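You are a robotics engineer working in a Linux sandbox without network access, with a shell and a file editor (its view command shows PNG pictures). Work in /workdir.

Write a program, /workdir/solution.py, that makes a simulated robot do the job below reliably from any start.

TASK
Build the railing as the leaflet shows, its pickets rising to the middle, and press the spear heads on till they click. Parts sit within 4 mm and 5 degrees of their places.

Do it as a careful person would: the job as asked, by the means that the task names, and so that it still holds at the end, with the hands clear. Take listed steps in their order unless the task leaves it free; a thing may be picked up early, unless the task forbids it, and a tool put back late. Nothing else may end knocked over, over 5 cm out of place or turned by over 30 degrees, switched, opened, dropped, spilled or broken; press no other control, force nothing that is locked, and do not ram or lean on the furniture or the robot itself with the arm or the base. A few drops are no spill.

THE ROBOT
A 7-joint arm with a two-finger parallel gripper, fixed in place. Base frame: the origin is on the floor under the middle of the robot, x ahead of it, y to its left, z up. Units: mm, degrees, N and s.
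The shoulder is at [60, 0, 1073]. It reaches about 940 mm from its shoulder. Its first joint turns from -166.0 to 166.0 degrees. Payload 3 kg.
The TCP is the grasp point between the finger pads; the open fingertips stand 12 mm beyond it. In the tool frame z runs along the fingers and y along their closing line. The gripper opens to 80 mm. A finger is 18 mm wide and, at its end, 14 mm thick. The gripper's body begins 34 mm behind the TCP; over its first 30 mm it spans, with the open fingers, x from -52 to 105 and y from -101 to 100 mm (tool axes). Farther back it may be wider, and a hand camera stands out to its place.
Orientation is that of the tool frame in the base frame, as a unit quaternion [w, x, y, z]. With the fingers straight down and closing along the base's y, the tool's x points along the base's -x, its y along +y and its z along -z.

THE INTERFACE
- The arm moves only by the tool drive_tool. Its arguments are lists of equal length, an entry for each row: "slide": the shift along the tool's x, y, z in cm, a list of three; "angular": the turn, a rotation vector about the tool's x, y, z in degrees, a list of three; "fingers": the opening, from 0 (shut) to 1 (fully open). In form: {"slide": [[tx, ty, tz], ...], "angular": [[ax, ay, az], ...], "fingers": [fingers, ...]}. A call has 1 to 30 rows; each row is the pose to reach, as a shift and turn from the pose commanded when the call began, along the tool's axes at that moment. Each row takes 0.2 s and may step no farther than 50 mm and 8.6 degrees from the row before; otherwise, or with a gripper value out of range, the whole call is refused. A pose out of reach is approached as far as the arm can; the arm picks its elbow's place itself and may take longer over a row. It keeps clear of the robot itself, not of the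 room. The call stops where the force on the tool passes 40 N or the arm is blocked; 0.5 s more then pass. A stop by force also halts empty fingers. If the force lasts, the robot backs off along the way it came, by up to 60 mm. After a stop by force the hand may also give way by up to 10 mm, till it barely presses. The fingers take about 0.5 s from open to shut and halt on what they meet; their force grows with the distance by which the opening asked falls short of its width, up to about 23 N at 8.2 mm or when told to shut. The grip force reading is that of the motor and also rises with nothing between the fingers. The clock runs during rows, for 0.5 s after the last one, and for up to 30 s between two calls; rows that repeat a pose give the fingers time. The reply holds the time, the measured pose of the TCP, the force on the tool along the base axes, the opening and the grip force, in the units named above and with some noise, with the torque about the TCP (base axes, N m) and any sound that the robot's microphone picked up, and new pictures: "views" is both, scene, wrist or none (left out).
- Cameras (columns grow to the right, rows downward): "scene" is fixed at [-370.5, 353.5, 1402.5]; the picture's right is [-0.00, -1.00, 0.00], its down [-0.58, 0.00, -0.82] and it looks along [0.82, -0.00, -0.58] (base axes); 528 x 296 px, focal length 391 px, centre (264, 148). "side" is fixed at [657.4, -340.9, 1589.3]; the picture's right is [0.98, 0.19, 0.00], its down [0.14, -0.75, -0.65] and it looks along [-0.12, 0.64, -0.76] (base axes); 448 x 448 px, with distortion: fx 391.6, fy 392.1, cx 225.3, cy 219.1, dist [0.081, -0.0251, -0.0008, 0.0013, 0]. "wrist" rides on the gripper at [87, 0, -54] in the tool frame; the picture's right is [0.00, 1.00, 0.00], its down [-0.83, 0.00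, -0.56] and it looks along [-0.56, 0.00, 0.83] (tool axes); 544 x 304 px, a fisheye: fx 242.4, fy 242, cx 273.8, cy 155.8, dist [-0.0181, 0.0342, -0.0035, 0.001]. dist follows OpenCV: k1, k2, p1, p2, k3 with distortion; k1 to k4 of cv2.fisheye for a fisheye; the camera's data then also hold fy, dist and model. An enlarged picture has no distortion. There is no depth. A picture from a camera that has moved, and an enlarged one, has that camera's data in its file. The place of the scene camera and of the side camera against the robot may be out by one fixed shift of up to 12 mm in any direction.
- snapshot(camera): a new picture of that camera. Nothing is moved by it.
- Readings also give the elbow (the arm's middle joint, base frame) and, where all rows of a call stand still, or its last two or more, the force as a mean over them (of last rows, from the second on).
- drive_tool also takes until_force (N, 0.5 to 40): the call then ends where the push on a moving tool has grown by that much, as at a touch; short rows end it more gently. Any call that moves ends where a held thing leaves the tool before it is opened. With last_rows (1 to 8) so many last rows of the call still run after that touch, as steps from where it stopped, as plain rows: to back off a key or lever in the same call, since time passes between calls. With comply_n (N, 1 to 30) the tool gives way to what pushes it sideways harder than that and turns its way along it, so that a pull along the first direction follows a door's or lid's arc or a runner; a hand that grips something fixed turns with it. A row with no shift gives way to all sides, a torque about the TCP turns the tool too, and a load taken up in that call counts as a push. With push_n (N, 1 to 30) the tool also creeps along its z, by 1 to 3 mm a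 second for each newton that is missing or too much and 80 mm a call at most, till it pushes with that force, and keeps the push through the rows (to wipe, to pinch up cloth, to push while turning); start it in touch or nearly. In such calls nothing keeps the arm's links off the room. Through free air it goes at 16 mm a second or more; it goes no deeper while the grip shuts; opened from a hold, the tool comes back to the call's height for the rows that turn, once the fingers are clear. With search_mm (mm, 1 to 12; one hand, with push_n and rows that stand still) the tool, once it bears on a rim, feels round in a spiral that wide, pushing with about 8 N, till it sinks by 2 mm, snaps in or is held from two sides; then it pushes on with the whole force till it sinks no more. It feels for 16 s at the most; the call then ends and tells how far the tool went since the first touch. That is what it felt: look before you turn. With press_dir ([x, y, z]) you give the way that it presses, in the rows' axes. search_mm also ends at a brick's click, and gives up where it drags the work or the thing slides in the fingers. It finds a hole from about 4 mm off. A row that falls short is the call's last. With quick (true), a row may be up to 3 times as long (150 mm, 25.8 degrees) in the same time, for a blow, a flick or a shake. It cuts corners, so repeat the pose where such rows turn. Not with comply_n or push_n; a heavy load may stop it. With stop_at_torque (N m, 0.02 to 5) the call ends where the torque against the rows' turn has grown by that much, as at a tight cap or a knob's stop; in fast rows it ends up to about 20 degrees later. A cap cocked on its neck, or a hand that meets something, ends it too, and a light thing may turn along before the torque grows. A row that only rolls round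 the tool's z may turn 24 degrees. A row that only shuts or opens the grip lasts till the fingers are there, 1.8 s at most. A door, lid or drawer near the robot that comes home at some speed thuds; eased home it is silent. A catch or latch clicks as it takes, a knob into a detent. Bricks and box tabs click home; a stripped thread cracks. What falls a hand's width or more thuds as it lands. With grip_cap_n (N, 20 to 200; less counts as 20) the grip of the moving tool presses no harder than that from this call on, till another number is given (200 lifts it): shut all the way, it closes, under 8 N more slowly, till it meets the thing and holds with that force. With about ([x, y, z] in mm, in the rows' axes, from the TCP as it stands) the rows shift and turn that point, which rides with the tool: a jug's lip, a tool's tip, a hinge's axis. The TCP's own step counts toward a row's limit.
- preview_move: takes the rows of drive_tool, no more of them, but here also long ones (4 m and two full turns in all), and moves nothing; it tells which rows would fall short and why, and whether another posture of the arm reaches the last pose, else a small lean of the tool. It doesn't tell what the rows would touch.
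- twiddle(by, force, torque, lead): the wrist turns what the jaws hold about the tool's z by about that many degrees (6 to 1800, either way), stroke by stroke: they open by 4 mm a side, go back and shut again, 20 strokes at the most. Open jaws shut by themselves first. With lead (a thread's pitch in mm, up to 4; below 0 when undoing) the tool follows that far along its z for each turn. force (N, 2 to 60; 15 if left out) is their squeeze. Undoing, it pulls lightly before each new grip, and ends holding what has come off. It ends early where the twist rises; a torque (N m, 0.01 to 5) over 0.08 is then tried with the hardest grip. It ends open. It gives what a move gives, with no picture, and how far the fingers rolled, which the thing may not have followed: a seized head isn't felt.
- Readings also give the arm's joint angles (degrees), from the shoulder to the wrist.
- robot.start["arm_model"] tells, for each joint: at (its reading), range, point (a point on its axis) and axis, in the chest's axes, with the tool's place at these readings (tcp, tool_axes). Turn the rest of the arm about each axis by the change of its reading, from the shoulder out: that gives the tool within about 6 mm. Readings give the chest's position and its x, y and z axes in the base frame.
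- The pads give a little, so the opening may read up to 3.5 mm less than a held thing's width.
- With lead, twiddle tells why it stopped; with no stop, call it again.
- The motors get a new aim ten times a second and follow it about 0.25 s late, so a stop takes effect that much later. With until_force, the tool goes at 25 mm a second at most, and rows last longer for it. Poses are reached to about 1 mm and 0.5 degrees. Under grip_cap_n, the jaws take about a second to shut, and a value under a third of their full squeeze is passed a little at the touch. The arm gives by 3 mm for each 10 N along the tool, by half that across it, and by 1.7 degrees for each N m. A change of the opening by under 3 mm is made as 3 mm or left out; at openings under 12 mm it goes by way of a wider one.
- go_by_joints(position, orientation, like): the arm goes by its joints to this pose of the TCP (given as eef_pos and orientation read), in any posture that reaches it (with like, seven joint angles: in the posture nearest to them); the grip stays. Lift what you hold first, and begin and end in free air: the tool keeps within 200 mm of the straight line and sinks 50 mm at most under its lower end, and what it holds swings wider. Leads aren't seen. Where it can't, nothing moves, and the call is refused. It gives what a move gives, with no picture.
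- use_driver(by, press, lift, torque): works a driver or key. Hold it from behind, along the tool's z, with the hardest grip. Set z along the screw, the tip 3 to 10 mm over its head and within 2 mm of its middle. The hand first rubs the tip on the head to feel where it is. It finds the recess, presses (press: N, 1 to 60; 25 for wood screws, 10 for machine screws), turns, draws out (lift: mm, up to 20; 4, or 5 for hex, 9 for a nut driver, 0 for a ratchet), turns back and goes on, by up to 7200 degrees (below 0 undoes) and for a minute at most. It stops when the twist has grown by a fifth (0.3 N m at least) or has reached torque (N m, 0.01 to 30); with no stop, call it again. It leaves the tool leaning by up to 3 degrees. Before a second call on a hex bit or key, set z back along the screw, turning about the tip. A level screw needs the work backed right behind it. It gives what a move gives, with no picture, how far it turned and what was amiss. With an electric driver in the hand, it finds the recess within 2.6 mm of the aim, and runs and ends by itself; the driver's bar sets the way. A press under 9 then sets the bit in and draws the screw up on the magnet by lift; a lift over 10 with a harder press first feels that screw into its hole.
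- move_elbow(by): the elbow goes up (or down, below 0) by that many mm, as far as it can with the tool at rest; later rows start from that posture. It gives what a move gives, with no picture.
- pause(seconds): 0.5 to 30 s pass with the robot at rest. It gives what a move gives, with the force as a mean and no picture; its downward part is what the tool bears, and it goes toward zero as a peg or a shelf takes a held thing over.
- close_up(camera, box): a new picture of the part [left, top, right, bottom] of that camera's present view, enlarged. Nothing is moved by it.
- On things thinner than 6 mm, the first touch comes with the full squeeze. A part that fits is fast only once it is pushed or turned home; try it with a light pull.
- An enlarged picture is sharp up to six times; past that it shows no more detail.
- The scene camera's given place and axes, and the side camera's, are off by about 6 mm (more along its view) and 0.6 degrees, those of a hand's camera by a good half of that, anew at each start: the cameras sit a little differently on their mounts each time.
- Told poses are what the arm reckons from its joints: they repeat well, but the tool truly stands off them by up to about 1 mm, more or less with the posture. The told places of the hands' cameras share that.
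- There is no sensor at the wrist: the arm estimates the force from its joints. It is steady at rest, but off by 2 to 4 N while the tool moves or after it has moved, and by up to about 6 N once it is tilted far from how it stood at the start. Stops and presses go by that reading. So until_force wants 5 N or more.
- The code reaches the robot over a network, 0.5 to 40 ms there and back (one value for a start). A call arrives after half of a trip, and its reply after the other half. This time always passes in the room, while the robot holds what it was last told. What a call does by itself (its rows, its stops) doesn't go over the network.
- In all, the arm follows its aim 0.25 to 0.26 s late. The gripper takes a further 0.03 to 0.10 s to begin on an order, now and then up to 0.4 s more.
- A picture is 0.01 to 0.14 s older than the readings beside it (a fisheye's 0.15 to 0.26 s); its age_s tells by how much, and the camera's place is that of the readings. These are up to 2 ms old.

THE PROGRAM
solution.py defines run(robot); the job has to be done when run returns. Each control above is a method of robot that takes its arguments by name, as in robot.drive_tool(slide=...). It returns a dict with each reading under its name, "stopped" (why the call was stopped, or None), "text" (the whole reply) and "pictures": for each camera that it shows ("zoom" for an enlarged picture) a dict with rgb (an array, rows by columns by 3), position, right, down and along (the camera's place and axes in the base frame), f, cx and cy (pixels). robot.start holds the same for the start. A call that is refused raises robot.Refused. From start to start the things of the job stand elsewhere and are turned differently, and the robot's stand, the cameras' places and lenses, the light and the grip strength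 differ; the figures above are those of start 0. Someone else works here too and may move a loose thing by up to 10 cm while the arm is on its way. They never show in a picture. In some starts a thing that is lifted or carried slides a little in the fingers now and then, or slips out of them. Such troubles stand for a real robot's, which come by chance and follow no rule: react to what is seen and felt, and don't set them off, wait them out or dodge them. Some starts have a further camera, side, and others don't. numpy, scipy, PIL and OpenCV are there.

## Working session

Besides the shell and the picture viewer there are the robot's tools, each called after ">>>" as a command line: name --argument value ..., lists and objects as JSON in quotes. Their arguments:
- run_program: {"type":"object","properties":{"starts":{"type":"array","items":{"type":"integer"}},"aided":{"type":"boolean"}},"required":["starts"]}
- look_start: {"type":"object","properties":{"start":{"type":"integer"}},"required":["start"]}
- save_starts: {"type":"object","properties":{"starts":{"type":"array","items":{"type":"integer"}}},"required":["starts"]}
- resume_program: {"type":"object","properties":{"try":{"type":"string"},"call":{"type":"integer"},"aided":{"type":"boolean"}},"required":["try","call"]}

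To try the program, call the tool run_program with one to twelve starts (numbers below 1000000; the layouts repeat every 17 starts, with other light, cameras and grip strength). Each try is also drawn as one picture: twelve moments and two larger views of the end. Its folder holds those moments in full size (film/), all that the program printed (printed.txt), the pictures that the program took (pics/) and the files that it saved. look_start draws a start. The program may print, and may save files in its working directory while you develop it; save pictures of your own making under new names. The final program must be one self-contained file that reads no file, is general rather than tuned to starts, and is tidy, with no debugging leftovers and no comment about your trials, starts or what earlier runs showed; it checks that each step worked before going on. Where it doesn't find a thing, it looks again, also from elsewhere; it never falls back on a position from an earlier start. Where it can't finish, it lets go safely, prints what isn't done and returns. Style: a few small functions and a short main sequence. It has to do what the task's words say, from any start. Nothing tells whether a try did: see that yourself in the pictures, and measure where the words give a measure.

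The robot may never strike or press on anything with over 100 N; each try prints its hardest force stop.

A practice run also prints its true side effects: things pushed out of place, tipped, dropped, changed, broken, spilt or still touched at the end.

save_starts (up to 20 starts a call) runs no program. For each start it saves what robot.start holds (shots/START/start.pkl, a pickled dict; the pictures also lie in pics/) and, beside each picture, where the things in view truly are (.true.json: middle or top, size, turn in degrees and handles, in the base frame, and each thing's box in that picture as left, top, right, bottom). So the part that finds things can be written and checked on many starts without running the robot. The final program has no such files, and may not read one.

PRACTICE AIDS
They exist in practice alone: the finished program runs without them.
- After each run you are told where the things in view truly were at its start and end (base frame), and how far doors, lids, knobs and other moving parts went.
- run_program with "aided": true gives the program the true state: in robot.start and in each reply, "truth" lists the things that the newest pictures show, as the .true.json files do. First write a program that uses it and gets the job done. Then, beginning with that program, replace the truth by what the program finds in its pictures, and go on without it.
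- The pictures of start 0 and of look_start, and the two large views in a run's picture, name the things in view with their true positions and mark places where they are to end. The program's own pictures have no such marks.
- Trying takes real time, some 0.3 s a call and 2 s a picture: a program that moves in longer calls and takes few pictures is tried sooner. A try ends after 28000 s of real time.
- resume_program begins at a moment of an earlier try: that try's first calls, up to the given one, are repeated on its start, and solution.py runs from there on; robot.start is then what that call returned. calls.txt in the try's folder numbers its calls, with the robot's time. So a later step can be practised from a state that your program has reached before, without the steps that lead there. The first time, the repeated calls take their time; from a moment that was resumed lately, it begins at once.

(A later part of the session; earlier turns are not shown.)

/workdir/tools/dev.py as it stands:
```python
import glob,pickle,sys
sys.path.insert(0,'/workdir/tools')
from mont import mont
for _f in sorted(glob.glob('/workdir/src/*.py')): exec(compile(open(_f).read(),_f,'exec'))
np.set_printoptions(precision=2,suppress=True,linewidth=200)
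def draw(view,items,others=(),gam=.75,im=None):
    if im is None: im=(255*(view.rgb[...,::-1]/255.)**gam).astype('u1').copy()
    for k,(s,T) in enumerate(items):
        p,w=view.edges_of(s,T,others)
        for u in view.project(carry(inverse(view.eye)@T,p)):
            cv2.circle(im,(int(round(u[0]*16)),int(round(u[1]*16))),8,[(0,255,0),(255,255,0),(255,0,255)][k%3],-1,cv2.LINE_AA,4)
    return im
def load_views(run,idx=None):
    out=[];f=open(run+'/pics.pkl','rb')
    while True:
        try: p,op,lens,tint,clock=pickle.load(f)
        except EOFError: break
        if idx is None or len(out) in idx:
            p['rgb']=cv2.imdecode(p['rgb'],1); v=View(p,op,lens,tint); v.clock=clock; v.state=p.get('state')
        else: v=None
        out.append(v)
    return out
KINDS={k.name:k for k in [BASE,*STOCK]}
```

```bash
cd /workdir; grep -n -A14 "^transfer spear" runs/020_start82/log.txt | awk -F: 'BEGIN{p=0} {print}' | grep -v "pic" | sed -n '60,150p' | cut -c1-210; cat tools/show.py
```

```text
603-   mv 479 775.6 [ 657.1  334.  1037.6] err [-0.05 -0.11 -0.05 -0.09  0.12 -0.15] F [-1.0, 0.6, -0.1] gap 80.0 0.1 q [34 26 -6 87  4 67 64] 
604-   mv 480 776.8 [656.8 333.8 828.1] err [ 0.08 -0.45 -0.55 -0.09  0.12 -0.15] F [-0.8, 0.9, -0.1] gap 80.0 0.1 q [33 42 -5 94  6 44 63] 
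606-  locate spear head 0.9 [-0.   -1.23 -0.59 -0.53 -0.    0.01] 
607-   mv 483 779.8 [658.2 335.8 827.7] err [-0.17  0.25 -0.4  -0.1   0.11  0.38] F [-0.8, 0.2, -0.7] gap 27.6 0.0 q [33 42 -5 94  6 45 63]  mean force: [-0.86, 0.25, -0.64]
608-   mv 484 783.4 [658.7 336.  762.5] err [-0.31  0.71 -8.2  -0.5  -0.36  0.38] F [-2.2, 0.8, -0.8] gap 27.6 0.0 q [33 49 -4 92  6 39 62] stopped in row 8: the force on the tool changed by as much as was aske
609-   mv 485 784.9 [658.2 335.3 827.6] err [-0.47 -0.15 -0.31  0.34  0.33 -0.23] F [-1.1, -0.1, -0.7] gap 27.6 0.0 q [33 42 -5 94  6 45 62] 
610-TROUBLE a spear head could not be reached by the fingers
611-   mv 486 785.9 [657.4 335.2 827.5] err [ 0.26  0.14  0.17 -0.05  0.05 -0.01] F [-1.1, 0.2, -0.3] gap 27.6 0.0 q [33 42 -5 94  6 45 62] 
612-   mv 487 787.5 [657.4 335.2 827.4] err [ 0.26  0.14  0.27 -0.05  0.05 -0.01] F [-1.1, 0.1, -0.3] gap 80.0 0.1 q [33 42 -5 94  6 45 62]  mean force: [-1.1, 0.17, -0.32]
613-   mv 488 790.4 [ 456.3  138.2 1223.2] err [ 0.03 -0.11  0.32 -0.21 -0.15 -0.16] F [-1.3, 1.7, -0.6] gap 80.0 0.1 q [ 19 -25   0 122   0  83   0] 
--
640:transfer spear head grip 8 0.57 0.27 tops 65 65 goal [  0.   0. 203.]
641-   mv 515 848.7 [525.  288.2 989.9] err [-0.42 -0.73 -0.08 -0.05 -0.12 -0.1 ] F [-0.6, -1.5, -0.6] gap 80.0 0.1 q [  32   -1    0  140  -28   20 -129] 
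642-   mv 516 850.6 [319.4 232.9 820.6] err [-0.48 -0.29  0.01  0.08  0.19  0.14] F [-0.3, -0.5, 0.0] gap 80.0 0.0 q [ 34   4   1 163 -57  10 -76] 
644-  locate spear head 0.87 [-0.06  0.15  0.57 -0.42  0.    0.  ] 
645-   mv 519 853.5 [320.2 232.2 820.4] err [-0.42  0.25  0.12  0.03  0.07  0.08] F [0.0, -0.8, -0.6] gap 27.6 0.1 q [ 34   4   1 163 -57  10 -77]  mean force: [-0.01, -0.77, -0.61]
646-   mv 520 856.6 [320.4 232.5 755.9] err [-0.17 -0.09 -0.44  0.16  0.06 -0.02] F [-1.1, -1.0, -0.7] gap 27.6 0.1 q [ 45  21 -12 152 -93   4 -42] 
647-   mv 521 858.0 [320.4 232.3 755.9] err [-0.13  0.11 -0.43 -0.22 -0.24 -0.05] F [-0.9, -0.6, -0.5] gap 16.5 26.3 q [ 45  21 -12 152 -90   3 -44]  mean force: [-0.86, -0.64, -0.53]
648-   mv 522 859.1 [319.7 232.1 775.1] err [-0.91  0.45  0.23 -0.22 -0.24 -0.05] F [-0.7, 1.0, -1.5] gap 16.5 26.1 q [ 43  16 -11 156 -80   5 -56] 
649-   mv 523 860.4 [320.4 232.1 820.3] err [-0.22  0.3   0.26  0.03  0.07  0.08] F [-0.8, 0.8, -0.6] gap 16.5 25.7 q [ 39   4  -4 163 -56   9 -78] 
650-   mv 524 863.5 [421.8 336.7 835.9] err [-0.43  0.09  0.02  0.17  0.07  0.07] F [-1.0, 0.2, -0.5] gap 16.5 25.8 q [ 37  22   2 126  18  51 -12] 
651-   mv 525 865.1 [409.1 489.8 909.2] err [0.22 0.56 0.5  0.21 0.03 0.16] F [-0.2, 1.9, -0.3] gap 16.5 25.9 q [ 34  31   7 107  55  71  21] 
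652-   mv 526 866.9 [ 439.8  613.6 1079.1] err [ 0.26  0.43  0.69 -0.03 -0.05  0.17] F [1.9, 1.4, 0.7] gap 16.5 26.2 q [33 40 11 88 93 92 53] 
653-   mv 527 867.8 [ 439.4  613.4 1018.8] err [-0.06 -0.    0.75 -0.02 -0.19  0.1 ] F [2.0, 2.7, 1.0] gap 16.5 25.9 q [33 46 11 86 91 92 48] 
--
671:transfer spear head grip 8 0.68 0.21 tops 65 93.18 goal [-64.   0. 183.]
672-   mv 541 886.4 [ 441.   611.5 1077.1] err [-0.43  0.38  0.56 -0.02 -0.11 -0.  ] F [1.4, 2.7, -0.8] gap 80.0 0.2 q [31 40 14 88 90 90 53] 
673-   mv 542 888.1 [455.4 441.4 890.1] err [ 0.01 -0.24  0.32 -0.46  0.13 -0.22] F [-1.0, 2.3, -0.9] gap 80.0 0.0 q [ 30  31   6 107  50  68  16] 
674-   mv 543 889.9 [494.2 248.2 828.5] err [-0.65  0.14  0.27  0.07 -0.07  0.14] F [-1.4, 0.5, -2.2] gap 80.0 0.0 q [ 28  22   0 127   7  46 -20] 
675-   mv 544 892.5 [353.  144.3 820.3] err [-0.77 -0.57 -0.57  0.02  0.13 -0.29] F [-0.8, 0.3, -0.3] gap 80.0 0.0 q [ 23   4 -10 165 -76   2 -92] 
677-  locate spear head 0.85 [-0.05  0.21  0.8  -0.04  0.   -0.  ] 
678-   mv 547 895.2 [353.9 144.6 820. ] err [-0.18 -0.22 -0.04 -0.16  0.14  0.31] F [-0.9, 0.4, 0.2] gap 28.3 0.1 q [ 23   4 -10 165 -75   2 -92]  mean force: [-0.86, 0.49, 0.0]
679-   mv 548 898.3 [354.4 144.1 754.9] err [ 0.22  0.28  0.52 -0.16  0.14  0.31] F [-1.9, 1.5, 0.2] gap 28.3 0.1 q [  16   21   -1  150 -124    3  -41] 
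680-   mv 549 899.7 [354.4 144.2 754.8] err [ 0.2   0.18  0.62 -0.16  0.14  0.31] F [-1.9, 1.5, 0.2] gap 16.7 26.0 q [  16   21   -1  150 -124    3  -41]  mean force: [-1.89, 1.5, 0.16]
681-   mv 550 900.8 [355.2 144.6 775.7] err [ 1.16 -0.22 -0.11  0.19 -0.09  0.35] F [-1.5, 0.9, -1.0] gap 16.7 26.3 q [  21   17   -7  153 -116    0  -50] 
682-   mv 551 902.0 [354.3 144.5 819.6] err [ 0.13 -0.12  0.43  0.19 -0.22  0.34] F [-0.5, 1.5, -1.0] gap 16.7 25.9 q [ 28   4 -16 165 -74   1 -93] 
683-   mv 552 905.1 [440.7 209.7 811.4] err [ 0.12  0.55  0.31 -0.26 -0.1  -0.08] F [-1.2, 0.0, 0.3] gap 16.7 25.9 q [ 30  20  -3 134   9  48 -25] 
684-   mv 553 907.0 [395.8 392.6 863.3] err [-0.14  0.39  0.5   0.22  0.17 -0.1 ] F [-1.0, -0.2, -1.6] gap 16.7 26.3 q [ 30  28   5 119  50  71   9] 
685-   mv 554 908.9 [ 391.2  571.5 1026.9] err [-0.22  0.14  0.88  0.08  0.12 -0.19] F [1.3, 1.1, 1.3] gap 16.7 26.4 q [ 32  35  10 103  92  94  42] 
--
703:transfer spear head grip 11 0.86 0.16 tops 74.65 93.6 goal [-128.    0.  163.]
704-   mv 568 928.0 [ 392.   570.6 1087.4] err [-0.23  0.47  0.76 -0.01 -0.17  0.08] F [2.8, 1.6, 1.7] gap 80.0 0.2 q [ 29  29  14 105  92  92  47] 
705-   mv 569 930.8 [494.  457.6 893.9] err [-0.14  0.5   0.06 -0.15 -0.05 -0.24] F [-0.5, 1.0, 0.2] gap 80.0 0.0 q [ 28  35   8 100  46  68 -34] 
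706-   mv 570 933.4 [658.4 334.9 828.6] err [ 0.05 -0.75 -0.24 -0.01 -0.08 -0.17] F [-1.5, 0.7, -1.6] gap 80.0 0.1 q [  28   42    1   94    0   45 -114] 
708-  locate spear head 0.93 [-0.15 -1.04 -0.29 -0.37 -0.01  0.01] 
709-   mv 573 936.3 [658.  335.6 828.5] err [-0.6   0.09 -0.19 -0.   -0.07  0.34] F [-1.9, 0.6, -1.9] gap 28.7 0.1 q [  28   42    1   94    0   45 -114]  mean force: [-1.87, 0.65, -1.87]
710-   mv 574 940.0 [658.6 335.7 761.3] err [-0.31 -0.36 -7.78  0.32  0.18  0.34] F [-0.4, 0.5, -0.9] gap 28.7 0.0 q [  28   49    2   92   -1   39 -113] stopped in row 8: the force on the tool changed by as mu
711-   mv 575 941.5 [658.3 334.5 827.9] err [ 0.32  0.78  0.39 -0.23  0.   -0.27] F [-1.4, 0.2, -1.3] gap 28.7 0.1 q [  27   42    2   94   -1   45 -114] 
712-TROUBLE a spear head could not be reached by the fingers
713-   mv 576 942.5 [658.7 333.6 827.9] err [-0.26  0.3   0.45 -0.07  0.03 -0.02] F [-1.5, 0.8, -1.3] gap 28.7 0.0 q [  27   42    2   94   -1   45 -114] 
714-   mv 577 944.1 [658.8 333.6 827.9] err [-0.18  0.24  0.45 -0.07  0.03 -0.02] F [-1.4, 0.8, -1.3] gap 80.0 0.1 q [  27   42    2   94   -1   45 -114]  mean force: [-1.46, 0.78, -1.29]
715-   mv 578 947.8 [ 430.2  198.6 1222.5] err [-0.11  0.52  0.44  0.08  0.14  0.06] F [-1.2, -0.5, 0.1] gap 80.0 0.1 q [ 27 -25   1 122   0  83   0] 
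717-   mv 581 950.4 [ 349.5  303.3 1223.4] err [ 0.07  0.99  0.26 -0.11 -0.05  0.03] F [-1.2, 1.3, -0.5] gap 80.0 0.0 q [ 45 -25   1 122   1  83   0] 
--
740:transfer spear head grip 8 0.87 0.21 tops 79.94 93.18 goal [-128.    0.  163.]
741-   mv 605 1006.2 [657.4 334.  834.6] err [-0.23 -0.37  0.41 -0.07  0.18  0.15] F [-0.7, 1.8, -0.3] gap 80.0 0.0 q [28 43 -1 90 14 53 56] 
743-  locate spear head 0.88 [-0.05 -0.99 -0.42 -0.69  0.    0.01] 
744-   mv 608 1009.1 [658.3 335.2 834.7] err [-0.18  0.01 -0.04  0.19 -0.3   0.1 ] F [-1.7, 1.0, -1.0] gap 27.7 0.1 q [28 43 -2 89 13 53 56]  mean force: [-1.81, 1.05, -0.69]
745-   mv 609 1013.1 [658.9 335.2 759.9] err [ 0.24  0.37 -4.69 -0.12 -0.19 -0.04] F [-1.4, -0.5, -0.9] gap 27.7 0.0 q [28 52 -1 87 14 47 54] stopped in row 8: the force on the tool changed by as much as was as
746-   mv 610 1014.7 [657.1 335.4 833.8] err [ 0.7  -0.56  1.05 -0.02 -0.23  0.08] F [-1.1, 0.9, -0.3] gap 27.7 0.1 q [28 43 -1 90 13 53 56] 
747-TROUBLE a spear head could not be reached by the fingers
748-   mv 611 1015.6 [657.3 334.5 833.9] err [ 0.07  0.1   0.01 -0.05 -0.02 -0.09] F [-1.2, 0.9, -0.1] gap 27.7 0.1 q [28 43 -1 90 13 53 56] 
749-   mv 612 1017.1 [657.3 334.5 833.9] err [ 0.07  0.1   0.01 -0.05 -0.02 -0.09] F [-1.3, 1.0, -0.1] gap 80.0 0.0 q [28 43 -1 90 13 53 56]  mean force: [-1.28, 0.92, -0.08]
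750-   mv 613 1020.1 [ 473.    74.8 1223.3] err [ 0.27  0.28  0.09  0.   -0.   -0.26] F [-0.5, 1.7, -0.9] gap 80.0 0.0 q [ 10 -25   0 122   0  83   0] 
752-   mv 616 1022.9 [ 429.7  198.7 1223.7] err [-0.18  0.63 -0.16 -0.03  0.11 -0.08] F [-1.5, -0.2, -2.5] gap 80.0 0.0 q [ 28 -25   0 122   0  83   0] 
754-   mv 619 1025.7 [ 350.   303.1 1223.4] err [-0.47  0.4   0.22  0.05 -0.11 -0.01] F [0.3, -0.3, -0.2] gap 80.0 0.0 q [ 45 -25   1 122   1  83   0] 
--
775:transfer spear head grip 13 0.92 0.22 tops 80.09 93.18 goal [-128.    0.  163.]
776-   mv 640 1077.0 [657.5 334.6 835.9] err [ 0.06  0.09 -0.33 -0.23 -0.16  0.09] F [-1.2, 1.5, -2.6] gap 80.0 0.1 q [  25   43    2   89   11   53 -123] 
778-  locate spear head 0.95 [-0.1  -0.92 -0.21  0.08 -0.   -0.  ] 
779-   mv 643 1079.7 [659.  334.9 836.2] err [ 0.31 -0.13 -0.37  0.33  0.13 -0.16] F [-1.2, 0.7, -1.1] gap 27.7 0.1 q [  25   43    2   89   11   52 -123]  mean force: [-1.18, 0.7, -1.13]
780-   mv 644 1083.8 [659.5 335.2 758.2] err [-0.   -0.67 -3.14  0.43  0.09 -0.17] F [-1.6, 0.5, 0.3] gap 27.7 0.0 q [  25   52    3   87   10   46 -124] stopped in row 9: the force on the tool changed by as mu
781-   mv 645 1085.5 [658.7 335.  835.8] err [ 0.1  -0.03  0.08  0.01 -0.12 -0.02] F [-2.0, 1.1, -1.1] gap 27.7 0.0 q [  24   43    4   89    9   53 -122] 
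782-TROUBLE a spear head could not be reached by the fingers
783-   mv 646 1086.5 [659.4 333.1 835.6] err [-0.28 -0.35 -0.31  0.09 -0.04 -0.03] F [-2.0, 1.3, -0.9] gap 27.7 0.1 q [  24   43    4   89    9   53 -122] 
784-   mv 647 1088.1 [659.4 333.2 835.7] err [-0.35 -0.43 -0.39  0.09 -0.04 -0.03] F [-1.9, 1.3, -0.8] gap 80.0 0.1 q [  24   43    4   89    9   53 -122]  mean force: [-1.94, 1.31, -0.86]
785-   mv 648 1092.0 [ 456.6  137.5 1223.2] err [ 0.35  0.14 -0.19  0.15 -0.21 -0.16] F [-1.4, 0.3, -1.3] gap 80.0 0.1 q [ 17 -25   2 122   1  83  -1] 
787-   mv 651 1094.8 [ 394.1  253.9 1224.1] err [-0.13  0.3  -0.43 -0.07 -0.15 -0.15] F [-1.0, -0.5, -2.1] gap 80.0 0.0 q [ 36 -25   1 122   0  83  -1] 
789-   mv 654 1097.6 [ 298.8  344.2 1224. ] err [ 0.05  0.16 -0.44 -0.11  0.2   0.17] F [-1.9, -0.5, -1.2] gap 80.0 0.1 q [ 54 -25   1 122   1  84   0] 
--
809:transfer spear head grip 10 1.3 0.65 tops 74.63 93.6 goal [-128.    0.  163.]
810-   mv 675 1137.6 [657.9 335.4 828.9] err [-0.25  0.66 -0.3  -0.07 -0.13  0.06] F [-2.5, 0.3, -0.7] gap 80.0 0.1 q [34 42 -6 94  6 45 62] 
812-  locate spear head 0.91 [-0.09 -0.73 -0.72  0.35  0.   -0.  ] 
813-   mv 678 1140.5 [657.8 335.4 828.8] err [ 0.3  -0.36  0.01 -0.07 -0.12  0.07] F [-2.6, 0.1, -0.2] gap 27.6 0.1 q [34 42 -6 94  6 45 62]  mean force: [-2.61, 0.11, -0.21]
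814-   mv 679 1144.0 [657.7 335.1 754.3] err [ 0.21 -0.66 -0.33 -0.03 -0.02  0.17] F [-1.0, -0.2, -1.0] gap 27.6 0.1 q [33 50 -5 91  7 39 62] 
815-   mv 680 1145.4 [657.9 335.1 753.6] err [ 0.03 -0.54  0.36 -0.03 -0.02  0.17] F [-1.3, -0.1, -1.2] gap 16.5 26.1 q [33 50 -5 91  7 39 62]  mean force: [-1.26, -0.11, -1.19]
816-   mv 681 1146.5 [658.2 335.  773.6] err [-0.27 -0.44  0.36 -0.03 -0.02  0.17] F [-2.1, -0.3, -1.0] gap 16.5 25.8 q [34 48 -5 92  7 40 62] 
817-   mv 682 1147.9 [657.4 335.2 828.6] err [ 0.5  -0.76  0.21  0.08 -0.05  0.07] F [-3.4, -0.1, -1.5] gap 16.5 26.1 q [34 42 -6 94  6 45 62] 
818-   mv 683 1150.0 [471.7 432.5 866.3] err [ 0.21  0.16  0.26 -0.03 -0.    0.18] F [-0.1, 0.5, 1.0] gap 16.5 25.5 q [ 34  33   2 106  47  66  51] 
819-   mv 684 1151.8 [ 341.9  530.6 1007.9] err [ 0.45 -0.03  0.65  0.   -0.   -0.07] F [1.6, 1.4, -0.3] gap 16.5 25.9 q [ 34  24   8 118  88  87  38] 
821-  held spear head 0.85 [-0.67 -0.05  0.82 -0.    0.33 -0.06] 
exec(open('/workdir/tools/dev.py').read())
run=sys.argv[1]; idx=[int(a) for a in sys.argv[2].split(',')]; size=int(sys.argv[3]) if len(sys.argv)>3 else 500
vs=load_views(run,idx); ims=[]
for i in idx:
    v=vs[i]; th=[(KINDS[n].shape,(v.tool@inverse(v.state['hold']) if h else T)) for n,T,h,p in v.state['things']]
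    im=draw(v,th if len(sys.argv)<5 else [],th,gam=.8); im=cv2.resize(im,(size,size),interpolation=cv2.INTER_AREA); cv2.putText(im,str(i),(5,20),0,.7,(0,255,255),2); ims.append(im)
mont(ims,'/workdir/tmp/a.png',min(len(ims),1500//size))
```

```bash
cd /workdir; rm -f tmp/a.png; export OMP_NUM_THREADS=1; python tools/show.py runs/020_start82 92,110,130,140 600; sed -n '596,610p' runs/020_start82/log.txt | cut -c1-330
```

```text
   mv 474 765.9 [488.3 653.6 996.9] err [ 0.41  0.54  0.18  0.14  0.3  -0.03] F [1.4, 1.7, 0.3] gap 80.0 0.0 q [  38   51   10   68   66   75 -114]  mean force: [1.37, 1.68, 0.31]
   pic 91 f 472.4
  base 0.0 [-0. -0. -0.  0.  0.  0.]
  sits spear head 0.87 [ 0.68  0.2  -0.33 -0.23 -0.13 -0.18] TRUE [-49.5 -40.3  19.8] tilt 0
transfer spear head grip 10 0.46 0.18 tops 74.27 65 goal [  0.   0. 203.]
   mv 477 770.0 [ 489.4  651.7 1055.9] err [ 0.18  0.05  0.1  -0.09  0.02  0.09] F [0.8, 2.0, 0.3] gap 80.0 0.1 q [  37   46   10   67   65   77 -110] 
   mv 478 772.8 [ 573.2  510.7 1016. ] err [-0.17 -0.01  0.39  0.19  0.04 -0.  ] F [-0.3, -0.5, -1.1] gap 80.0 0.2 q [ 37  36   0  78  35  72 -23] 
   mv 479 775.6 [ 657.1  334.  1037.6] err [-0.05 -0.11 -0.05 -0.09  0.12 -0.15] F [-1.0, 0.6, -0.1] gap 80.0 0.1 q [34 26 -6 87  4 67 64] 
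   mv 480 776.8 [656.8 333.8 828.1] err [ 0.08 -0.45 -0.55 -0.09  0.12 -0.15] F [-0.8, 0.9, -0.1] gap 80.0 0.1 q [33 42 -5 94  6 44 63] 
   pic 92 f 929.1
  locate spear head 0.9 [-0.   -1.23 -0.59 -0.53 -0.    0.01] 
   mv 483 779.8 [658.2 335.8 827.7] err [-0.17  0.25 -0.4  -0.1   0.11  0.38] F [-0.8, 0.2, -0.7] gap 27.6 0.0 q [33 42 -5 94  6 45 63]  mean force: [-0.86, 0.25, -0.64]
   mv 484 783.4 [658.7 336.  762.5] err [-0.31  0.71 -8.2  -0.5  -0.36  0.38] F [-2.2, 0.8, -0.8] gap 27.6 0.0 q [33 49 -4 92  6 39 62] stopped in row 8: the force on the tool changed by as much as was asked; the commanded pose now lies on the row's line, as far along as the tool got stopped in row 8: the force on the tool chang
   mv 485 784.9 [658.2 335.3 827.6] err [-0.47 -0.15 -0.31  0.34  0.33 -0.23] F [-1.1, -0.1, -0.7] gap 27.6 0.0 q [33 42 -5 94  6 45 62] 
TROUBLE a spear head could not be reached by the fingers
```

View /workdir/tmp/a.png

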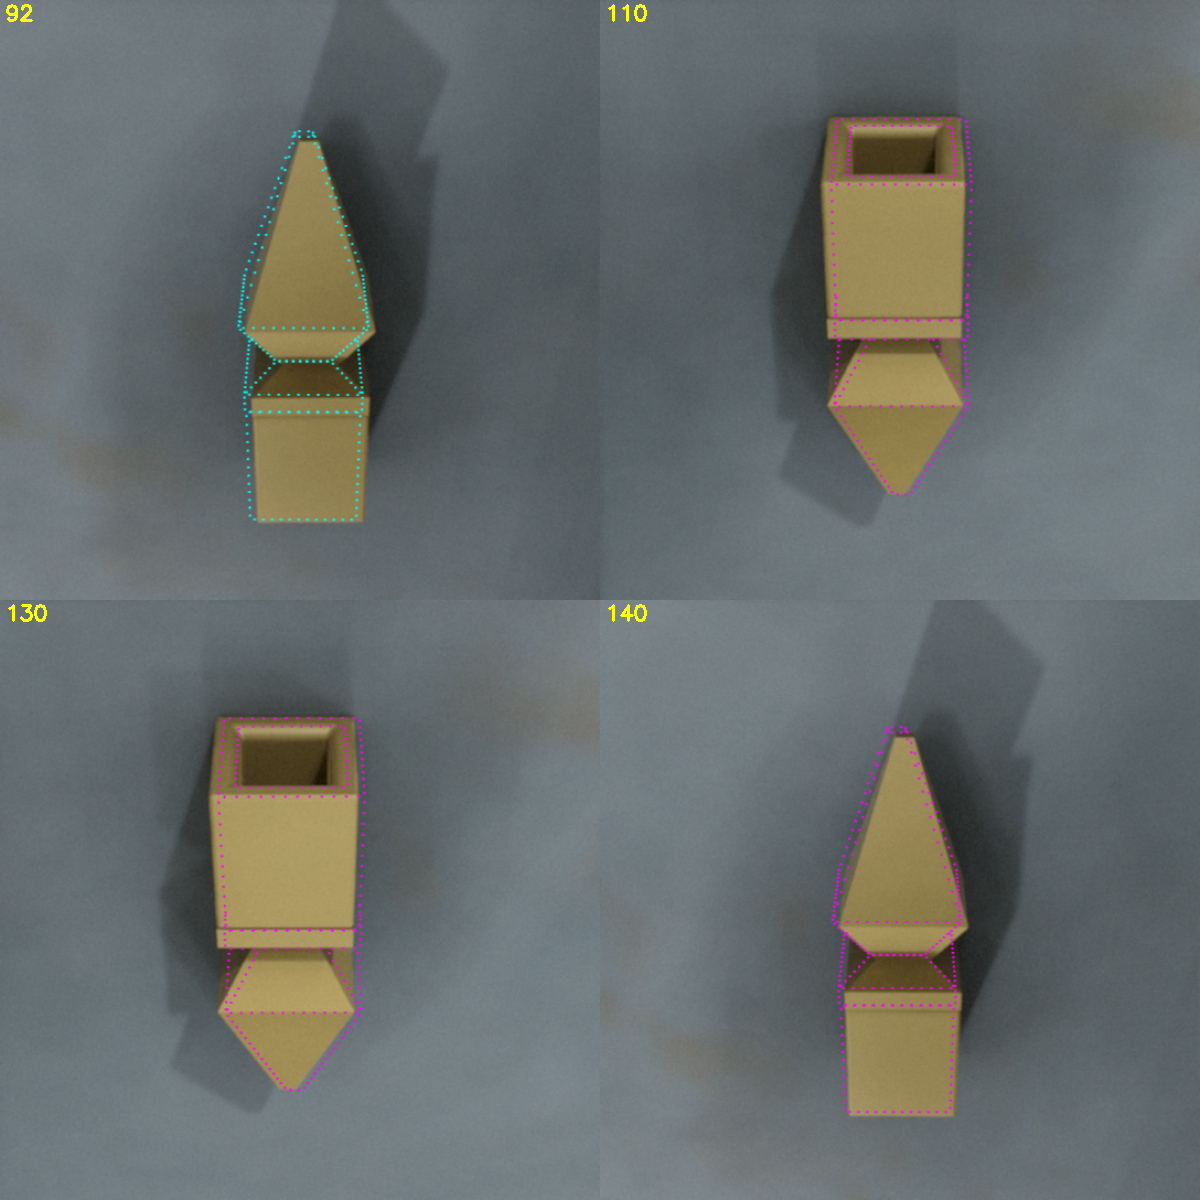

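```bash
cd /workdir; grep -h "stopped in row" runs/01[5-9]_*/log.txt runs/020_*/log.txt | grep -v snap | cut -c1-175 | head -50; grep -c . runs/020_start82/calls.txt; sed -n '484,487p' runs/020_start82/calls.txt | cut -c1-600; sed -n '608p' runs/020_start82/log.txt | cut -c140-900
```

```text
   mv 515 820.4 [411.4 419.7 946.9] err [-18.67   0.24 -11.4    0.29  -0.06   0.18] F [-0.8, 0.4, 0.0] gap 16.0 44.1 q [  38   53   18   62   -6  126 -170] stopped in row 12: 
   mv 520 826.5 [411.2 419.5 946.8] err [-18.78   0.15 -11.07  -0.13  -0.08  -0.04] F [-1.0, 0.2, 1.1] gap 15.7 43.8 q [  38   53   19   62   -7  127 -170] stopped in row 11: 
   mv 525 832.5 [414.1 419.6 946.9] err [-18.6    0.24 -11.37   0.25   0.04   0.2 ] F [-0.1, -0.1, 0.6] gap 15.7 44.0 q [  38   53   19   62   -7  127 -170] stopped in row 12:
   mv 535 846.2 [412.7 422.8 947. ] err [-18.34  -0.41 -12.46  -0.13  -0.08  -0.04] F [-0.3, 0.7, 2.6] gap 15.7 43.9 q [  37   54   20   61   -8  127 -170] stopped in row 11: 
   mv 545 859.9 [410.4 421.7 946.6] err [-18.74   0.53 -11.38  -0.22  -0.12   0.01] F [-0.7, 0.5, 1.8] gap 15.7 43.8 q [  36   54   22   62   -9  127 -169] stopped in row 12: 
   mv 588 918.5 [411.4 420.5 946.5] err [-18.57   0.42 -11.11   0.06   0.23  -0.15] F [-1.4, 0.8, 2.3] gap 15.7 44.2 q [  38   53   18   63   -7  126 -170] stopped in row 12: 
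   mv 593 925.0 [410.5 420.8 946.5] err [-18.84  -0.19 -10.85  -0.02   0.05  -0.16] F [-0.8, 0.7, 0.6] gap 15.7 44.3 q [  38   53   19   63   -7  126 -170] stopped in row 12: 
   mv 598 931.1 [413.6 421.5 946.4] err [-18.12  -0.02 -11.62  -0.12  -0.28   0.21] F [-0.5, -0.5, 1.0] gap 15.7 44.0 q [  38   54   19   61   -8  128 -170] stopped in row 12:
   mv 608 945.6 [412.4 422.5 946.4] err [-18.6    0.04 -10.51  -0.23  -0.02   0.21] F [-0.3, 1.0, -0.2] gap 15.7 43.7 q [  37   54   21   61   -8  127 -169] stopped in row 12:
   mv 618 959.1 [410.2 423.4 946. ] err [-17.88  -0.33 -11.45   0.09  -0.05  -0.27] F [-0.6, -0.5, 0.6] gap 16.0 44.0 q [  36   54   22   61   -8  127 -169] stopped in row 12:
   mv 781 1199.6 [513.2 165.  769.3] err [ 4.75 -0.32 -7.49  0.28  0.16  0.04] F [-0.6, -1.0, 0.4] gap 16.0 44.0 q [ 25  27  -2 134 114  15  41] stopped in row 6: the force on
   mv 786 1205.1 [518.4 172.4 769.6] err [ 1.65 -0.76 -3.23 -0.05 -0.01 -0.03] F [-0.3, -0.5, 2.6] gap 16.0 44.1 q [ 26  27  -2 133 116  15  39] stopped in row 8: the force on
   mv 139 222.6 [430.7 440.8 951.9] err [-2.91 -0.89 -8.39  0.28 -0.29  0.21] F [0.0, -2.3, 0.2] gap 9.9 40.1 q [  40   13    6  121   30   48 -107] stopped in row 6: the forc
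   mv 142 211.4 [587.8  35.4 907. ] err [-0.2  -0.27 -0.82 -0.03 -0.22 -0.08] F [-1.6, 0.7, 2.7] gap 9.9 20.3 q [  -1   12    0  129   31   44 -117] stopped in row 2: the forc
   mv 76 126.9 [744.6 -84.8 932.7] err [-0.93  0.07 -7.71  0.17  0.46 -0.17] F [-0.8, 2.2, 1.4] gap 9.6 27.8 q [ -7  32  -1  94   1  52 -13] stopped in row 7: the force on the
   mv 257 425.7 [464.4 494.2 967.5] err [-27.09   0.34 -72.61   0.08  -0.47  -0.17] F [1.4, 1.6, 1.6] gap 20.9 31.7 q [ 46  16   4 118  23  32 -58] stopped in row 2: the force
   mv 263 438.9 [465.4 493.7 967.6] err [-26.5   -0.75 -72.87   0.34  -0.18  -0.22] F [1.3, 1.4, 0.1] gap 20.9 31.8 q [ 46  16   4 118  22  32 -57] stopped in row 2: the force
   mv 269 452.1 [467.7 494.1 967.7] err [-27.01  -2.76 -72.68   0.28  -0.2    0.29] F [1.0, 2.9, -0.2] gap 20.9 31.8 q [ 45  17   4 118  22  32 -57] stopped in row 2: the forc
   mv 275 465.3 [462.4 494.3 967.8] err [-27.17   2.61 -72.69   0.15  -0.24  -0.09] F [2.5, 0.7, 3.3] gap 20.9 31.9 q [ 45  16   5 118  22  32 -57] stopped in row 2: the force
   mv 281 479.0 [466.5 496.1 967.6] err [-28.87  -1.62 -72.06   0.17  -0.11  -0.1 ] F [2.6, 0.2, 2.4] gap 20.9 31.7 q [ 44  17   5 117  22  32 -56] stopped in row 2: the force
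   mv 287 493.5 [463.5 492.7 967.6] err [-25.67   1.6  -73.09   0.19  -0.28  -0.02] F [1.0, 1.1, 4.0] gap 20.9 32.1 q [ 44  16   6 118  22  32 -56] stopped in row 2: the force
   mv 293 506.1 [464.2 496.3 967.5] err [-28.86   0.9  -71.82  -0.29   0.07  -0.02] F [2.9, -0.4, 3.5] gap 20.9 32.4 q [ 43  17   6 117  21  32 -56] stopped in row 2: the forc
   mv 299 519.2 [466.2 492.1 967.6] err [-25.22  -0.99 -73.51   0.3   -0.26   0.44] F [1.5, 0.4, 2.5] gap 20.9 32.3 q [ 43  16   7 118  21  31 -56] stopped in row 2: the force
   mv 355 675.6 [465.6 494.3 967.8] err [-28.13  -0.65 -73.02   0.21  -0.2   -0.02] F [1.1, 1.3, 3.4] gap 20.9 31.9 q [ 46  16   3 118  23  32 -57] stopped in row 2: the force
   mv 361 688.3 [465.4 493.5 967.7] err [-27.29  -0.6  -72.98  -0.07  -0.     0.12] F [0.1, 0.6, 1.2] gap 20.9 32.2 q [ 46  16   4 118  23  32 -57] stopped in row 2: the force
   mv 367 702.5 [467.5 493.5 967.7] err [-27.38  -2.44 -72.97  -0.06  -0.03   0.11] F [2.8, 2.6, 3.2] gap 20.9 32.4 q [ 45  17   4 118  22  32 -57] stopped in row 2: the force
   mv 372 713.3 [462.8 494.  968. ] err [-1.46 -0.32 -2.01  0.02 -0.07  0.09] F [1.5, 1.4, 3.1] gap 20.9 31.5 q [ 45  16   4 118  22  32 -57] stopped in row 8: the force on th
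   mv 378 726.5 [466.1 495.7 967.7] err [-29.28  -1.32 -72.38   0.17  -0.25  -0.01] F [1.2, 0.6, 1.6] gap 20.9 31.9 q [ 44  17   5 118  22  32 -57] stopped in row 2: the force
   mv 384 739.0 [463.7 491.5 967.5] err [-25.44   1.19 -73.53   0.08   0.07  -0.58] F [2.2, 0.7, 1.5] gap 20.9 32.8 q [ 44  16   5 118  22  32 -57] stopped in row 2: the force
   mv 390 752.5 [463.9 495.1 967.9] err [-29.11   0.78 -72.6    0.34   0.01   0.38] F [2.1, 0.7, 0.2] gap 20.9 32.0 q [ 44  16   6 118  21  31 -56] stopped in row 2: the force
   mv 396 766.7 [466.2 491.7 967.8] err [-25.84  -1.26 -73.84  -0.37  -0.5    0.1 ] F [1.5, 1.8, 1.2] gap 20.9 32.1 q [ 43  16   7 118  22  32 -57] stopped in row 2: the force
   mv 454 917.1 [465.5 494.3 967. ] err [-27.35  -0.58 -72.05  -0.03   0.02   0.28] F [0.9, 0.8, 2.3] gap 21.0 32.1 q [ 46  16   4 118  23  32 -57] stopped in row 2: the force
   mv 460 929.1 [465.  493.3 966.7] err [-26.05  -0.43 -72.12  -0.02  -0.16   0.27] F [1.4, 1.3, 3.9] gap 21.0 32.1 q [ 45  16   4 118  23  32 -57] stopped in row 2: the force
   mv 466 940.7 [467.4 493.7 967. ] err [-26.96  -2.38 -72.39   0.14   0.11  -0.26] F [1.5, 1.3, 0.9] gap 21.0 31.8 q [ 45  17   4 118  22  32 -57] stopped in row 2: the force
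   mv 472 954.4 [462.3 493.8 966.8] err [-26.74   2.59 -72.03   0.15   0.09  -0.26] F [1.7, 1.7, 2.0] gap 21.0 31.8 q [ 45  16   5 118  22  32 -56] stopped in row 2: the force
   mv 478 967.6 [465.7 495.6 967.1] err [-28.57  -0.5  -71.7    0.01  -0.44  -0.14] F [0.8, 1.0, 2.0] gap 21.0 32.2 q [ 44  17   6 118  22  31 -57] stopped in row 1: the force
   mv 484 981.3 [463.4 491.5 966.9] err [-24.76   1.45 -72.92   0.09  -0.08   0.25] F [1.4, 1.5, 1.4] gap 21.0 32.2 q [ 44  16   6 118  22  31 -56] stopped in row 2: the force
   mv 490 995.3 [463.5 496.  967.1] err [-28.74   1.46 -71.24   0.05  -0.15  -0.4 ] F [1.9, 1.5, 0.6] gap 21.0 31.9 q [ 43  16   6 118  21  31 -56] stopped in row 2: the force
   mv 496 1009.7 [466.2 492.3 967.1] err [-25.5   -1.31 -72.85   0.04   0.25  -0.07] F [0.8, 1.5, 1.7] gap 21.0 31.8 q [ 43  16   7 118  21  32 -56] stopped in row 2: the forc
   mv 553 1172.7 [465.7 493.3 967.2] err [-26.91  -1.09 -72.37   0.06  -0.13   0.19] F [1.5, 0.9, 0.6] gap 21.0 31.9 q [ 47  16   3 118  23  32 -57] stopped in row 2: the forc
   mv 559 1183.9 [465.1 493.4 967.2] err [-27.01  -0.42 -72.44   0.26  -0.31  -0.5 ] F [1.8, -0.8, 3.9] gap 21.0 31.7 q [ 46  16   3 118  23  31 -58] stopped in row 2: the for
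   mv 565 1197.0 [467.5 494.  967.5] err [-27.57  -2.73 -72.52   0.04  -0.14   0.1 ] F [2.6, 1.0, 3.2] gap 21.0 31.8 q [ 46  17   4 118  23  32 -57] stopped in row 2: the forc
   mv 571 1209.8 [462.  493.5 967.3] err [-27.11   2.94 -72.54   0.15   0.15  -0.24] F [0.8, 1.4, 2.4] gap 21.0 32.1 q [ 46  16   4 118  22  32 -57] stopped in row 2: the forc
   mv 577 1223.1 [466.4 495.3 967.4] err [-29.16  -2.   -71.89  -0.31  -0.2    0.42] F [1.2, -0.4, 0.3] gap 21.0 31.6 q [ 45  17   5 117  23  32 -57] stopped in row 2: the for
   mv 583 1236.2 [464.  491.5 967.5] err [-25.29   0.77 -73.27   0.15   0.    -0.24] F [2.6, 1.0, 4.2] gap 20.9 31.7 q [ 44  16   5 118  22  31 -57] stopped in row 2: the forc
   mv 589 1249.0 [465.4 495.8 967.6] err [-29.43  -0.44 -72.13  -0.31  -0.23   0.42] F [2.6, 2.0, 2.9] gap 20.9 31.5 q [ 44  17   6 117  22  32 -56] stopped in row 2: the forc
   mv 595 1261.9 [465.6 491.6 967.5] err [-25.48  -0.58 -73.35   0.06  -0.15   0.19] F [1.2, 3.4, 1.5] gap 20.9 31.7 q [ 43  16   6 118  22  31 -56] stopped in row 2: the forc
   mv 651 1418.1 [464.6 494.5 966.3] err [-27.2    0.11 -71.01   0.06  -0.15   0.17] F [1.4, 1.5, 1.9] gap 21.0 32.3 q [ 46  16   3 118  24  31 -58] stopped in row 2: the forc
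   mv 657 1429.5 [464.8 493.9 966.6] err [-26.79  -0.03 -71.6    0.08  -0.13   0.16] F [1.5, 0.2, 1.4] gap 21.0 32.0 q [ 46  16   4 118  23  31 -57] stopped in row 2: the forc
   mv 663 1441.8 [466.8 494.1 966.5] err [-26.81  -2.12 -71.25  -0.22  -0.12   0.23] F [-0.2, 1.6, 3.1] gap 21.0 32.5 q [ 45  17   4 118  23  32 -58] stopped in row 2: the for
703
484 785.9 s go_by_joints
485 787.5 s drive_tool
486 790.4 s go_by_joints
487 791.4 s pause
pped in row 8: the force on the tool changed by as much as was asked; the commanded pose now lies on the row's line, as far along as the tool got stopped in row 8: the force on the tool changed by as much as was asked; the commanded pose now lies on the row's line, as far along as the tool got
```

```bash
cd /workdir; sed -n '479,485p' runs/020_start82/calls.txt; cat src/00_head.py src/05_dev.py src/10_shape.py src/20_parts.py src/25_hand.py src/30_vision.py src/40_chain.py src/50_arm.py > solution.py; cat >> solution.py <<'EOF'
def run(robot):
    from scipy.spatial.transform import Rotation as R
    r = robot.start
    w,x,y,z = r['orientation']; M = R.from_quat([x,y,z,w]).as_matrix()
    print(r['eef_pos'], r['finger_gap'])
    def go(dz, n, **k):
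        d = M.T @ np.array([0,0,dz/10])
        r = robot.drive_tool(slide=[list(d*(i+1)/n) for i in range(n)], angular=[[0,0,0]]*n, fingers=[28/80]*n, views='none', **k)
        print('go', dz, r['clock'], r['eef_pos'], r['force'], r['torque'], r['joint angles'], r['stopped']); return r
    z0 = r['eef_pos'][2]
    r = go(-73.4, 8, until_force=8)
    r = go(754.3 - r['eef_pos'][2], 1, until_force=8)
    r = go(z0 - r['eef_pos'][2], 5)
    r = go(-55, 6, until_force=8)
    for k in range(11):
        r = go(-2, 1)
        p = robot.pause(seconds=0.5); print('    rest', p['force'])
    robot.snapshot(camera='scene'); robot.snapshot(camera='wrist')
    for f in (5, 6, 7, 8, 10):
        r = go(z0 - r['eef_pos'][2], 5)
        print('limit', f); r = go(-73.4, 8, until_force=f)
EOF
```

```text
479 777.9 s pause
480 777.9 s close_up
481 779.8 s drive_tool
482 783.4 s drive_tool
483 784.9 s drive_tool
484 785.9 s go_by_joints
485 787.5 s drive_tool
```

>>> resume_program --try "020_start82" --call 481 --aided true

```text
start 82: the program ran to its end; ended at 835 s after 38 calls; force stops 0; side effects: none; picture: runs/021_start82/film.png
truly, at the start (base frame, mm): bottom rail middle [436.0, 618.0, 759.0], turned 41.0 degrees; short picket middle [101.0, 638.0, 830.0], turned -58.0 degrees; medium picket middle [168.0, 531.0, 840.0], turned -58.0 degrees; long picket middle [79.0, 674.0, 850.0], turned -58.0 degrees; medium picket middle [124.0, 603.0, 840.0], turned -58.0 degrees; short picket middle [146.0, 567.0, 830.0], turned -58.0 degrees; cast collar middle [242.0, 740.0, 765.0], turned 111.0 degrees; cast collar middle [5.0, 554.0, 765.0], turned 55.0 degrees; cast collar middle [246.0, 815.0, 765.0], turned -141.0 degrees; channel rail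 middle [334.0, 413.0, 759.0], turned -37.0 degrees; flat rail middle [300.0, 369.0, 756.0], turned -37.0 degrees; iron ring middle [546.0, 249.0, 774.0], turned -62.0 degrees; iron ring middle [596.0, 275.0, 774.0], turned -62.0 degrees; iron ring middle [586.0, 175.0, 774.0], turned -62.0 degrees; iron ring middle [635.0, 201.0, 774.0], turned -62.0 degrees; spear head middle [544.0, 550.0, 749.0], turned -1.0 degrees
truly, at the end (base frame, mm): bottom rail middle [436.0, 618.0, 759.0], turned 41.0 degrees; short picket middle [340.0, 533.0, 837.0], turned 131.0 degrees; medium picket middle [388.0, 575.0, 847.0], turned -49.0 degrees; long picket middle [436.0, 618.0, 857.0], turned -139.0 degrees; medium picket middle [485.0, 660.0, 847.0], turned -139.0 degrees; short picket middle [533.0, 702.0, 837.0], turned -139.0 degrees; cast collar middle [436.0, 618.0, 803.0], turned 41.0 degrees; cast collar middle [533.0, 702.0, 803.0], turned -140.0 degrees; cast collar middle [340.0, 534.0, 803.0], turned 131.0 degrees; channel rail middle [436.0, 618.0, 833.0], turned 41.0 degrees; flat rail middle [437.0, 618.0, 887.0], turned -139.0 degrees; iron ring middle [364.0, 553.0, 859.0], turned -138.0 degrees; iron ring middle [411.0, 596.0, 859.0], turned -139.0 degrees; iron ring middle [460.0, 639.0, 859.0], turned 41.0 degrees; iron ring middle [510.0, 682.0, 859.0], turned 41.0 degrees; spear head middle [533.0, 702.0, 931.0], turned -139.0 degrees
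.8, 91.9, 6.9, 39.5, 61.9] None
    rest [-0.7, 0.6, 0.5]
go -2 797.7 [658.0, 336.1, 762.9] [-0.4, 0.6, 0.6] [0.03, -0.04, 0.17] [33.4, 49.3, -4.7, 91.8, 6.9, 39.4, 61.9] None
    rest [-0.4, 0.6, 0.6]
go -2 799.5 [658.1, 335.9, 761.3] [-0.4, 0.4, 0.8] [0.05, 0.08, 0.1] [33.4, 49.6, -4.7, 91.7, 6.9, 39.2, 61.9] None
    rest [-0.4, 0.4, 0.8]
go -2 801.3 [658.1, 336.0, 758.9] [-0.1, 0.4, 0.3] [0.06, 0.21, 0.12] [33.4, 49.8, -4.7, 91.6, 6.9, 39.1, 61.9] None
    rest [0.0, 0.3, 0.2]
go -2 803.0 [658.1, 336.0, 756.9] [0.2, 0.0, 0.3] [0.11, 0.19, 0.16] [33.4, 50.1, -4.7, 91.5, 7.0, 39.0, 61.9] None
    rest [0.2, -0.1, 0.4]
go -2 804.8 [657.9, 336.2, 755.6] [-0.8, -0.7, 0.8] [0.24, 0.01, 0.25] [33.3, 50.2, -4.6, 91.5, 7.0, 38.6, 61.8] None
    rest [-1.1, -0.8, 0.4]
go -2 806.6 [658.5, 336.0, 754.6] [-2.0, -1.2, 1.3] [0.42, -0.25, 0.27] [33.2, 50.2, -4.5, 91.8, 7.1, 38.0, 61.6] None
    rest [-2.0, -1.4, 1.6]
go -2 808.4 [658.3, 336.0, 752.9] [-3.1, -1.7, 2.7] [0.55, -0.44, 0.21] [33.1, 50.3, -4.4, 92.0, 7.3, 37.2, 61.5] None
    rest [-3.0, -1.7, 2.6]
go 74.5 811.0 [658.0, 335.8, 825.8] [-1.8, 0.2, -0.2] [0.06, -0.24, 0.09] [33.9, 42.1, -5.4, 94.1, 6.3, 44.2, 62.3] None
limit 5
go -73.4 814.7 [658.1, 335.7, 755.0] [-1.5, 1.0, -0.9] [-0.11, -0.14, 0.06] [33.3, 50.3, -4.6, 91.5, 7.0, 38.7, 61.8] stopped in row 8: the force on the tool changed by as much as was asked; the commanded pose now lies on the row's line, as far along as the tool got
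go 72.39999999999998 816.2 [657.0, 336.2, 827.4] [-1.1, 0.8, 0.1] [-0.06, -0.04, 0.17] [33.9, 41.9, -5.3, 94.3, 6.2, 44.3, 62.4] None
limit 6
go -73.4 819.7 [658.1, 335.5, 754.0] [0.0, 0.4, -0.1] [0.03, 0.02, 0.22] [33.2, 50.4, -4.5, 91.4, 6.9, 38.7, 61.8] None
go 73.39999999999998 821.3 [657.5, 335.7, 826.7] [-0.3, -0.1, -0.6] [0.09, 0.09, 0.2] [33.8, 42.0, -5.3, 94.2, 6.2, 44.3, 62.4] None
limit 7
go -73.4 824.7 [657.7, 335.5, 753.9] [-0.6, -0.6, -1.3] [0.23, -0.1, 0.15] [33.2, 50.4, -4.5, 91.4, 6.9, 38.7, 61.9] None
go 73.5 826.3 [657.4, 335.6, 827.7] [-1.7, 0.5, -0.5] [-0.01, -0.11, 0.12] [33.8, 41.9, -5.3, 94.2, 6.1, 44.4, 62.4] None
limit 8
go -73.4 829.7 [658.1, 335.6, 753.8] [-0.8, 0.8, -0.3] [0.13, -0.24, 0.13] [33.2, 50.4, -4.5, 91.3, 6.8, 38.7, 61.9] None
go 73.60000000000002 831.3 [657.6, 335.8, 827.3] [-1.1, 0.6, -0.6] [0.08, 0.0, 0.08] [33.8, 41.9, -5.2, 94.2, 6.1, 44.3, 62.4] None
limit 10
go -73.4 834.8 [657.7, 335.8, 753.8] [0.0, 1.6, -1.0] [-0.11, 0.01, -0.1] [33.2, 50.4, -4.4, 91.5, 6.8, 38.6, 61.9] None
```

```bash
cd /workdir; cut -c1-200 runs/021_start82/printed.txt | head -24; ls runs/021_start82 runs/021_start82/pics | head -30
```

```text
[657.6, 335.2, 827.4] 27.6
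go -73.4 784.5 [659.0, 336.0, 764.3] [-0.5, 0.2, 0.0] [0.05, 0.11, -0.02] [33.4, 49.3, -4.8, 91.6, 7.0, 39.5, 61.8] stopped in row 8: the force on the tool changed by as much as was asked; the command
go -10.0 785.6 [658.6, 335.7, 760.1] [-0.8, 1.7, 0.3] [-0.15, 0.07, -0.04] [33.4, 49.8, -4.8, 91.5, 7.0, 39.2, 61.8] stopped in row 1: the force on the tool changed by as much as was asked; the comman
go 67.29999999999995 787.2 [657.9, 335.6, 827.3] [-1.3, -0.1, -1.5] [0.16, -0.1, 0.07] [33.9, 42.0, -5.4, 94.1, 6.3, 44.4, 62.3] None
go -55 789.9 [658.3, 335.3, 773.0] [-0.1, 0.3, -0.7] [0.08, -0.03, 0.1] [33.4, 48.1, -4.8, 92.3, 6.8, 40.1, 61.9] None
go -2 790.6 [658.2, 335.1, 770.9] [0.0, 0.9, 0.3] [0.09, 0.0, 0.04] [33.4, 48.4, -4.8, 92.3, 6.9, 39.9, 61.9] None
    rest [0.0, 0.9, 0.2]
go -2 792.4 [658.2, 335.0, 768.9] [-0.8, 1.1, 0.5] [0.08, -0.01, 0.11] [33.4, 48.6, -4.8, 92.2, 6.9, 39.7, 61.8] None
    rest [-0.8, 1.1, 0.4]
go -2 794.2 [657.9, 335.8, 767.2] [-1.3, 0.7, 0.4] [0.18, -0.07, 0.12] [33.5, 48.8, -4.8, 92.0, 6.9, 39.6, 61.9] None
    rest [-1.3, 0.7, 0.5]
go -2 796.0 [658.2, 336.1, 765.1] [-0.6, 0.6, 0.5] [0.14, -0.03, 0.21] [33.4, 49.1, -4.8, 91.9, 6.9, 39.5, 61.9] None
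    rest [-0.7, 0.6, 0.5]
go -2 797.7 [658.0, 336.1, 762.9] [-0.4, 0.6, 0.6] [0.03, -0.04, 0.17] [33.4, 49.3, -4.7, 91.8, 6.9, 39.4, 61.9] None
    rest [-0.4, 0.6, 0.6]
go -2 799.5 [658.1, 335.9, 761.3] [-0.4, 0.4, 0.8] [0.05, 0.08, 0.1] [33.4, 49.6, -4.7, 91.7, 6.9, 39.2, 61.9] None
    rest [-0.4, 0.4, 0.8]
go -2 801.3 [658.1, 336.0, 758.9] [-0.1, 0.4, 0.3] [0.06, 0.21, 0.12] [33.4, 49.8, -4.7, 91.6, 6.9, 39.1, 61.9] None
    rest [0.0, 0.3, 0.2]
go -2 803.0 [658.1, 336.0, 756.9] [0.2, 0.0, 0.3] [0.11, 0.19, 0.16] [33.4, 50.1, -4.7, 91.5, 7.0, 39.0, 61.9] None
    rest [0.2, -0.1, 0.4]
go -2 804.8 [657.9, 336.2, 755.6] [-0.8, -0.7, 0.8] [0.24, 0.01, 0.25] [33.3, 50.2, -4.6, 91.5, 7.0, 38.6, 61.8] None
    rest [-1.1, -0.8, 0.4]
go -2 806.6 [658.5, 336.0, 754.6] [-2.0, -1.2, 1.3] [0.42, -0.25, 0.27] [33.2, 50.2, -4.5, 91.8, 7.1, 38.0, 61.6] None
runs/021_start82:
calls.txt
film
film.png
pics
printed.txt
solution.py

runs/021_start82/pics:
557_scene.json
557_scene.png
558_wrist.json
558_wrist.png
```

```bash
cd /workdir; rm -f tmp/a.png; python -c "
import cv2,numpy as np
a=cv2.imread('runs/021_start82/pics/557_scene.png'); b=cv2.imread('runs/021_start82/pics/558_wrist.png')
a=cv2.resize(a,None,fx=2.4,fy=2.4,interpolation=cv2.INTER_CUBIC); b=cv2.resize(b,(a.shape[1],int(b.shape[0]*a.shape[1]/b.shape[1])),interpolation=cv2.INTER_CUBIC)
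cv2.imwrite('tmp/a.png',np.vstack([a,b]))"; ls runs/021_start82/film
```

```text
00_0s.png
01_26s.png
02_92s.png
03_119s.png
04_152s.png
05_213s.png
06_268s.png
07_371s.png
08_459s.png
09_569s.png
10_781s.png
11_835s.png
```

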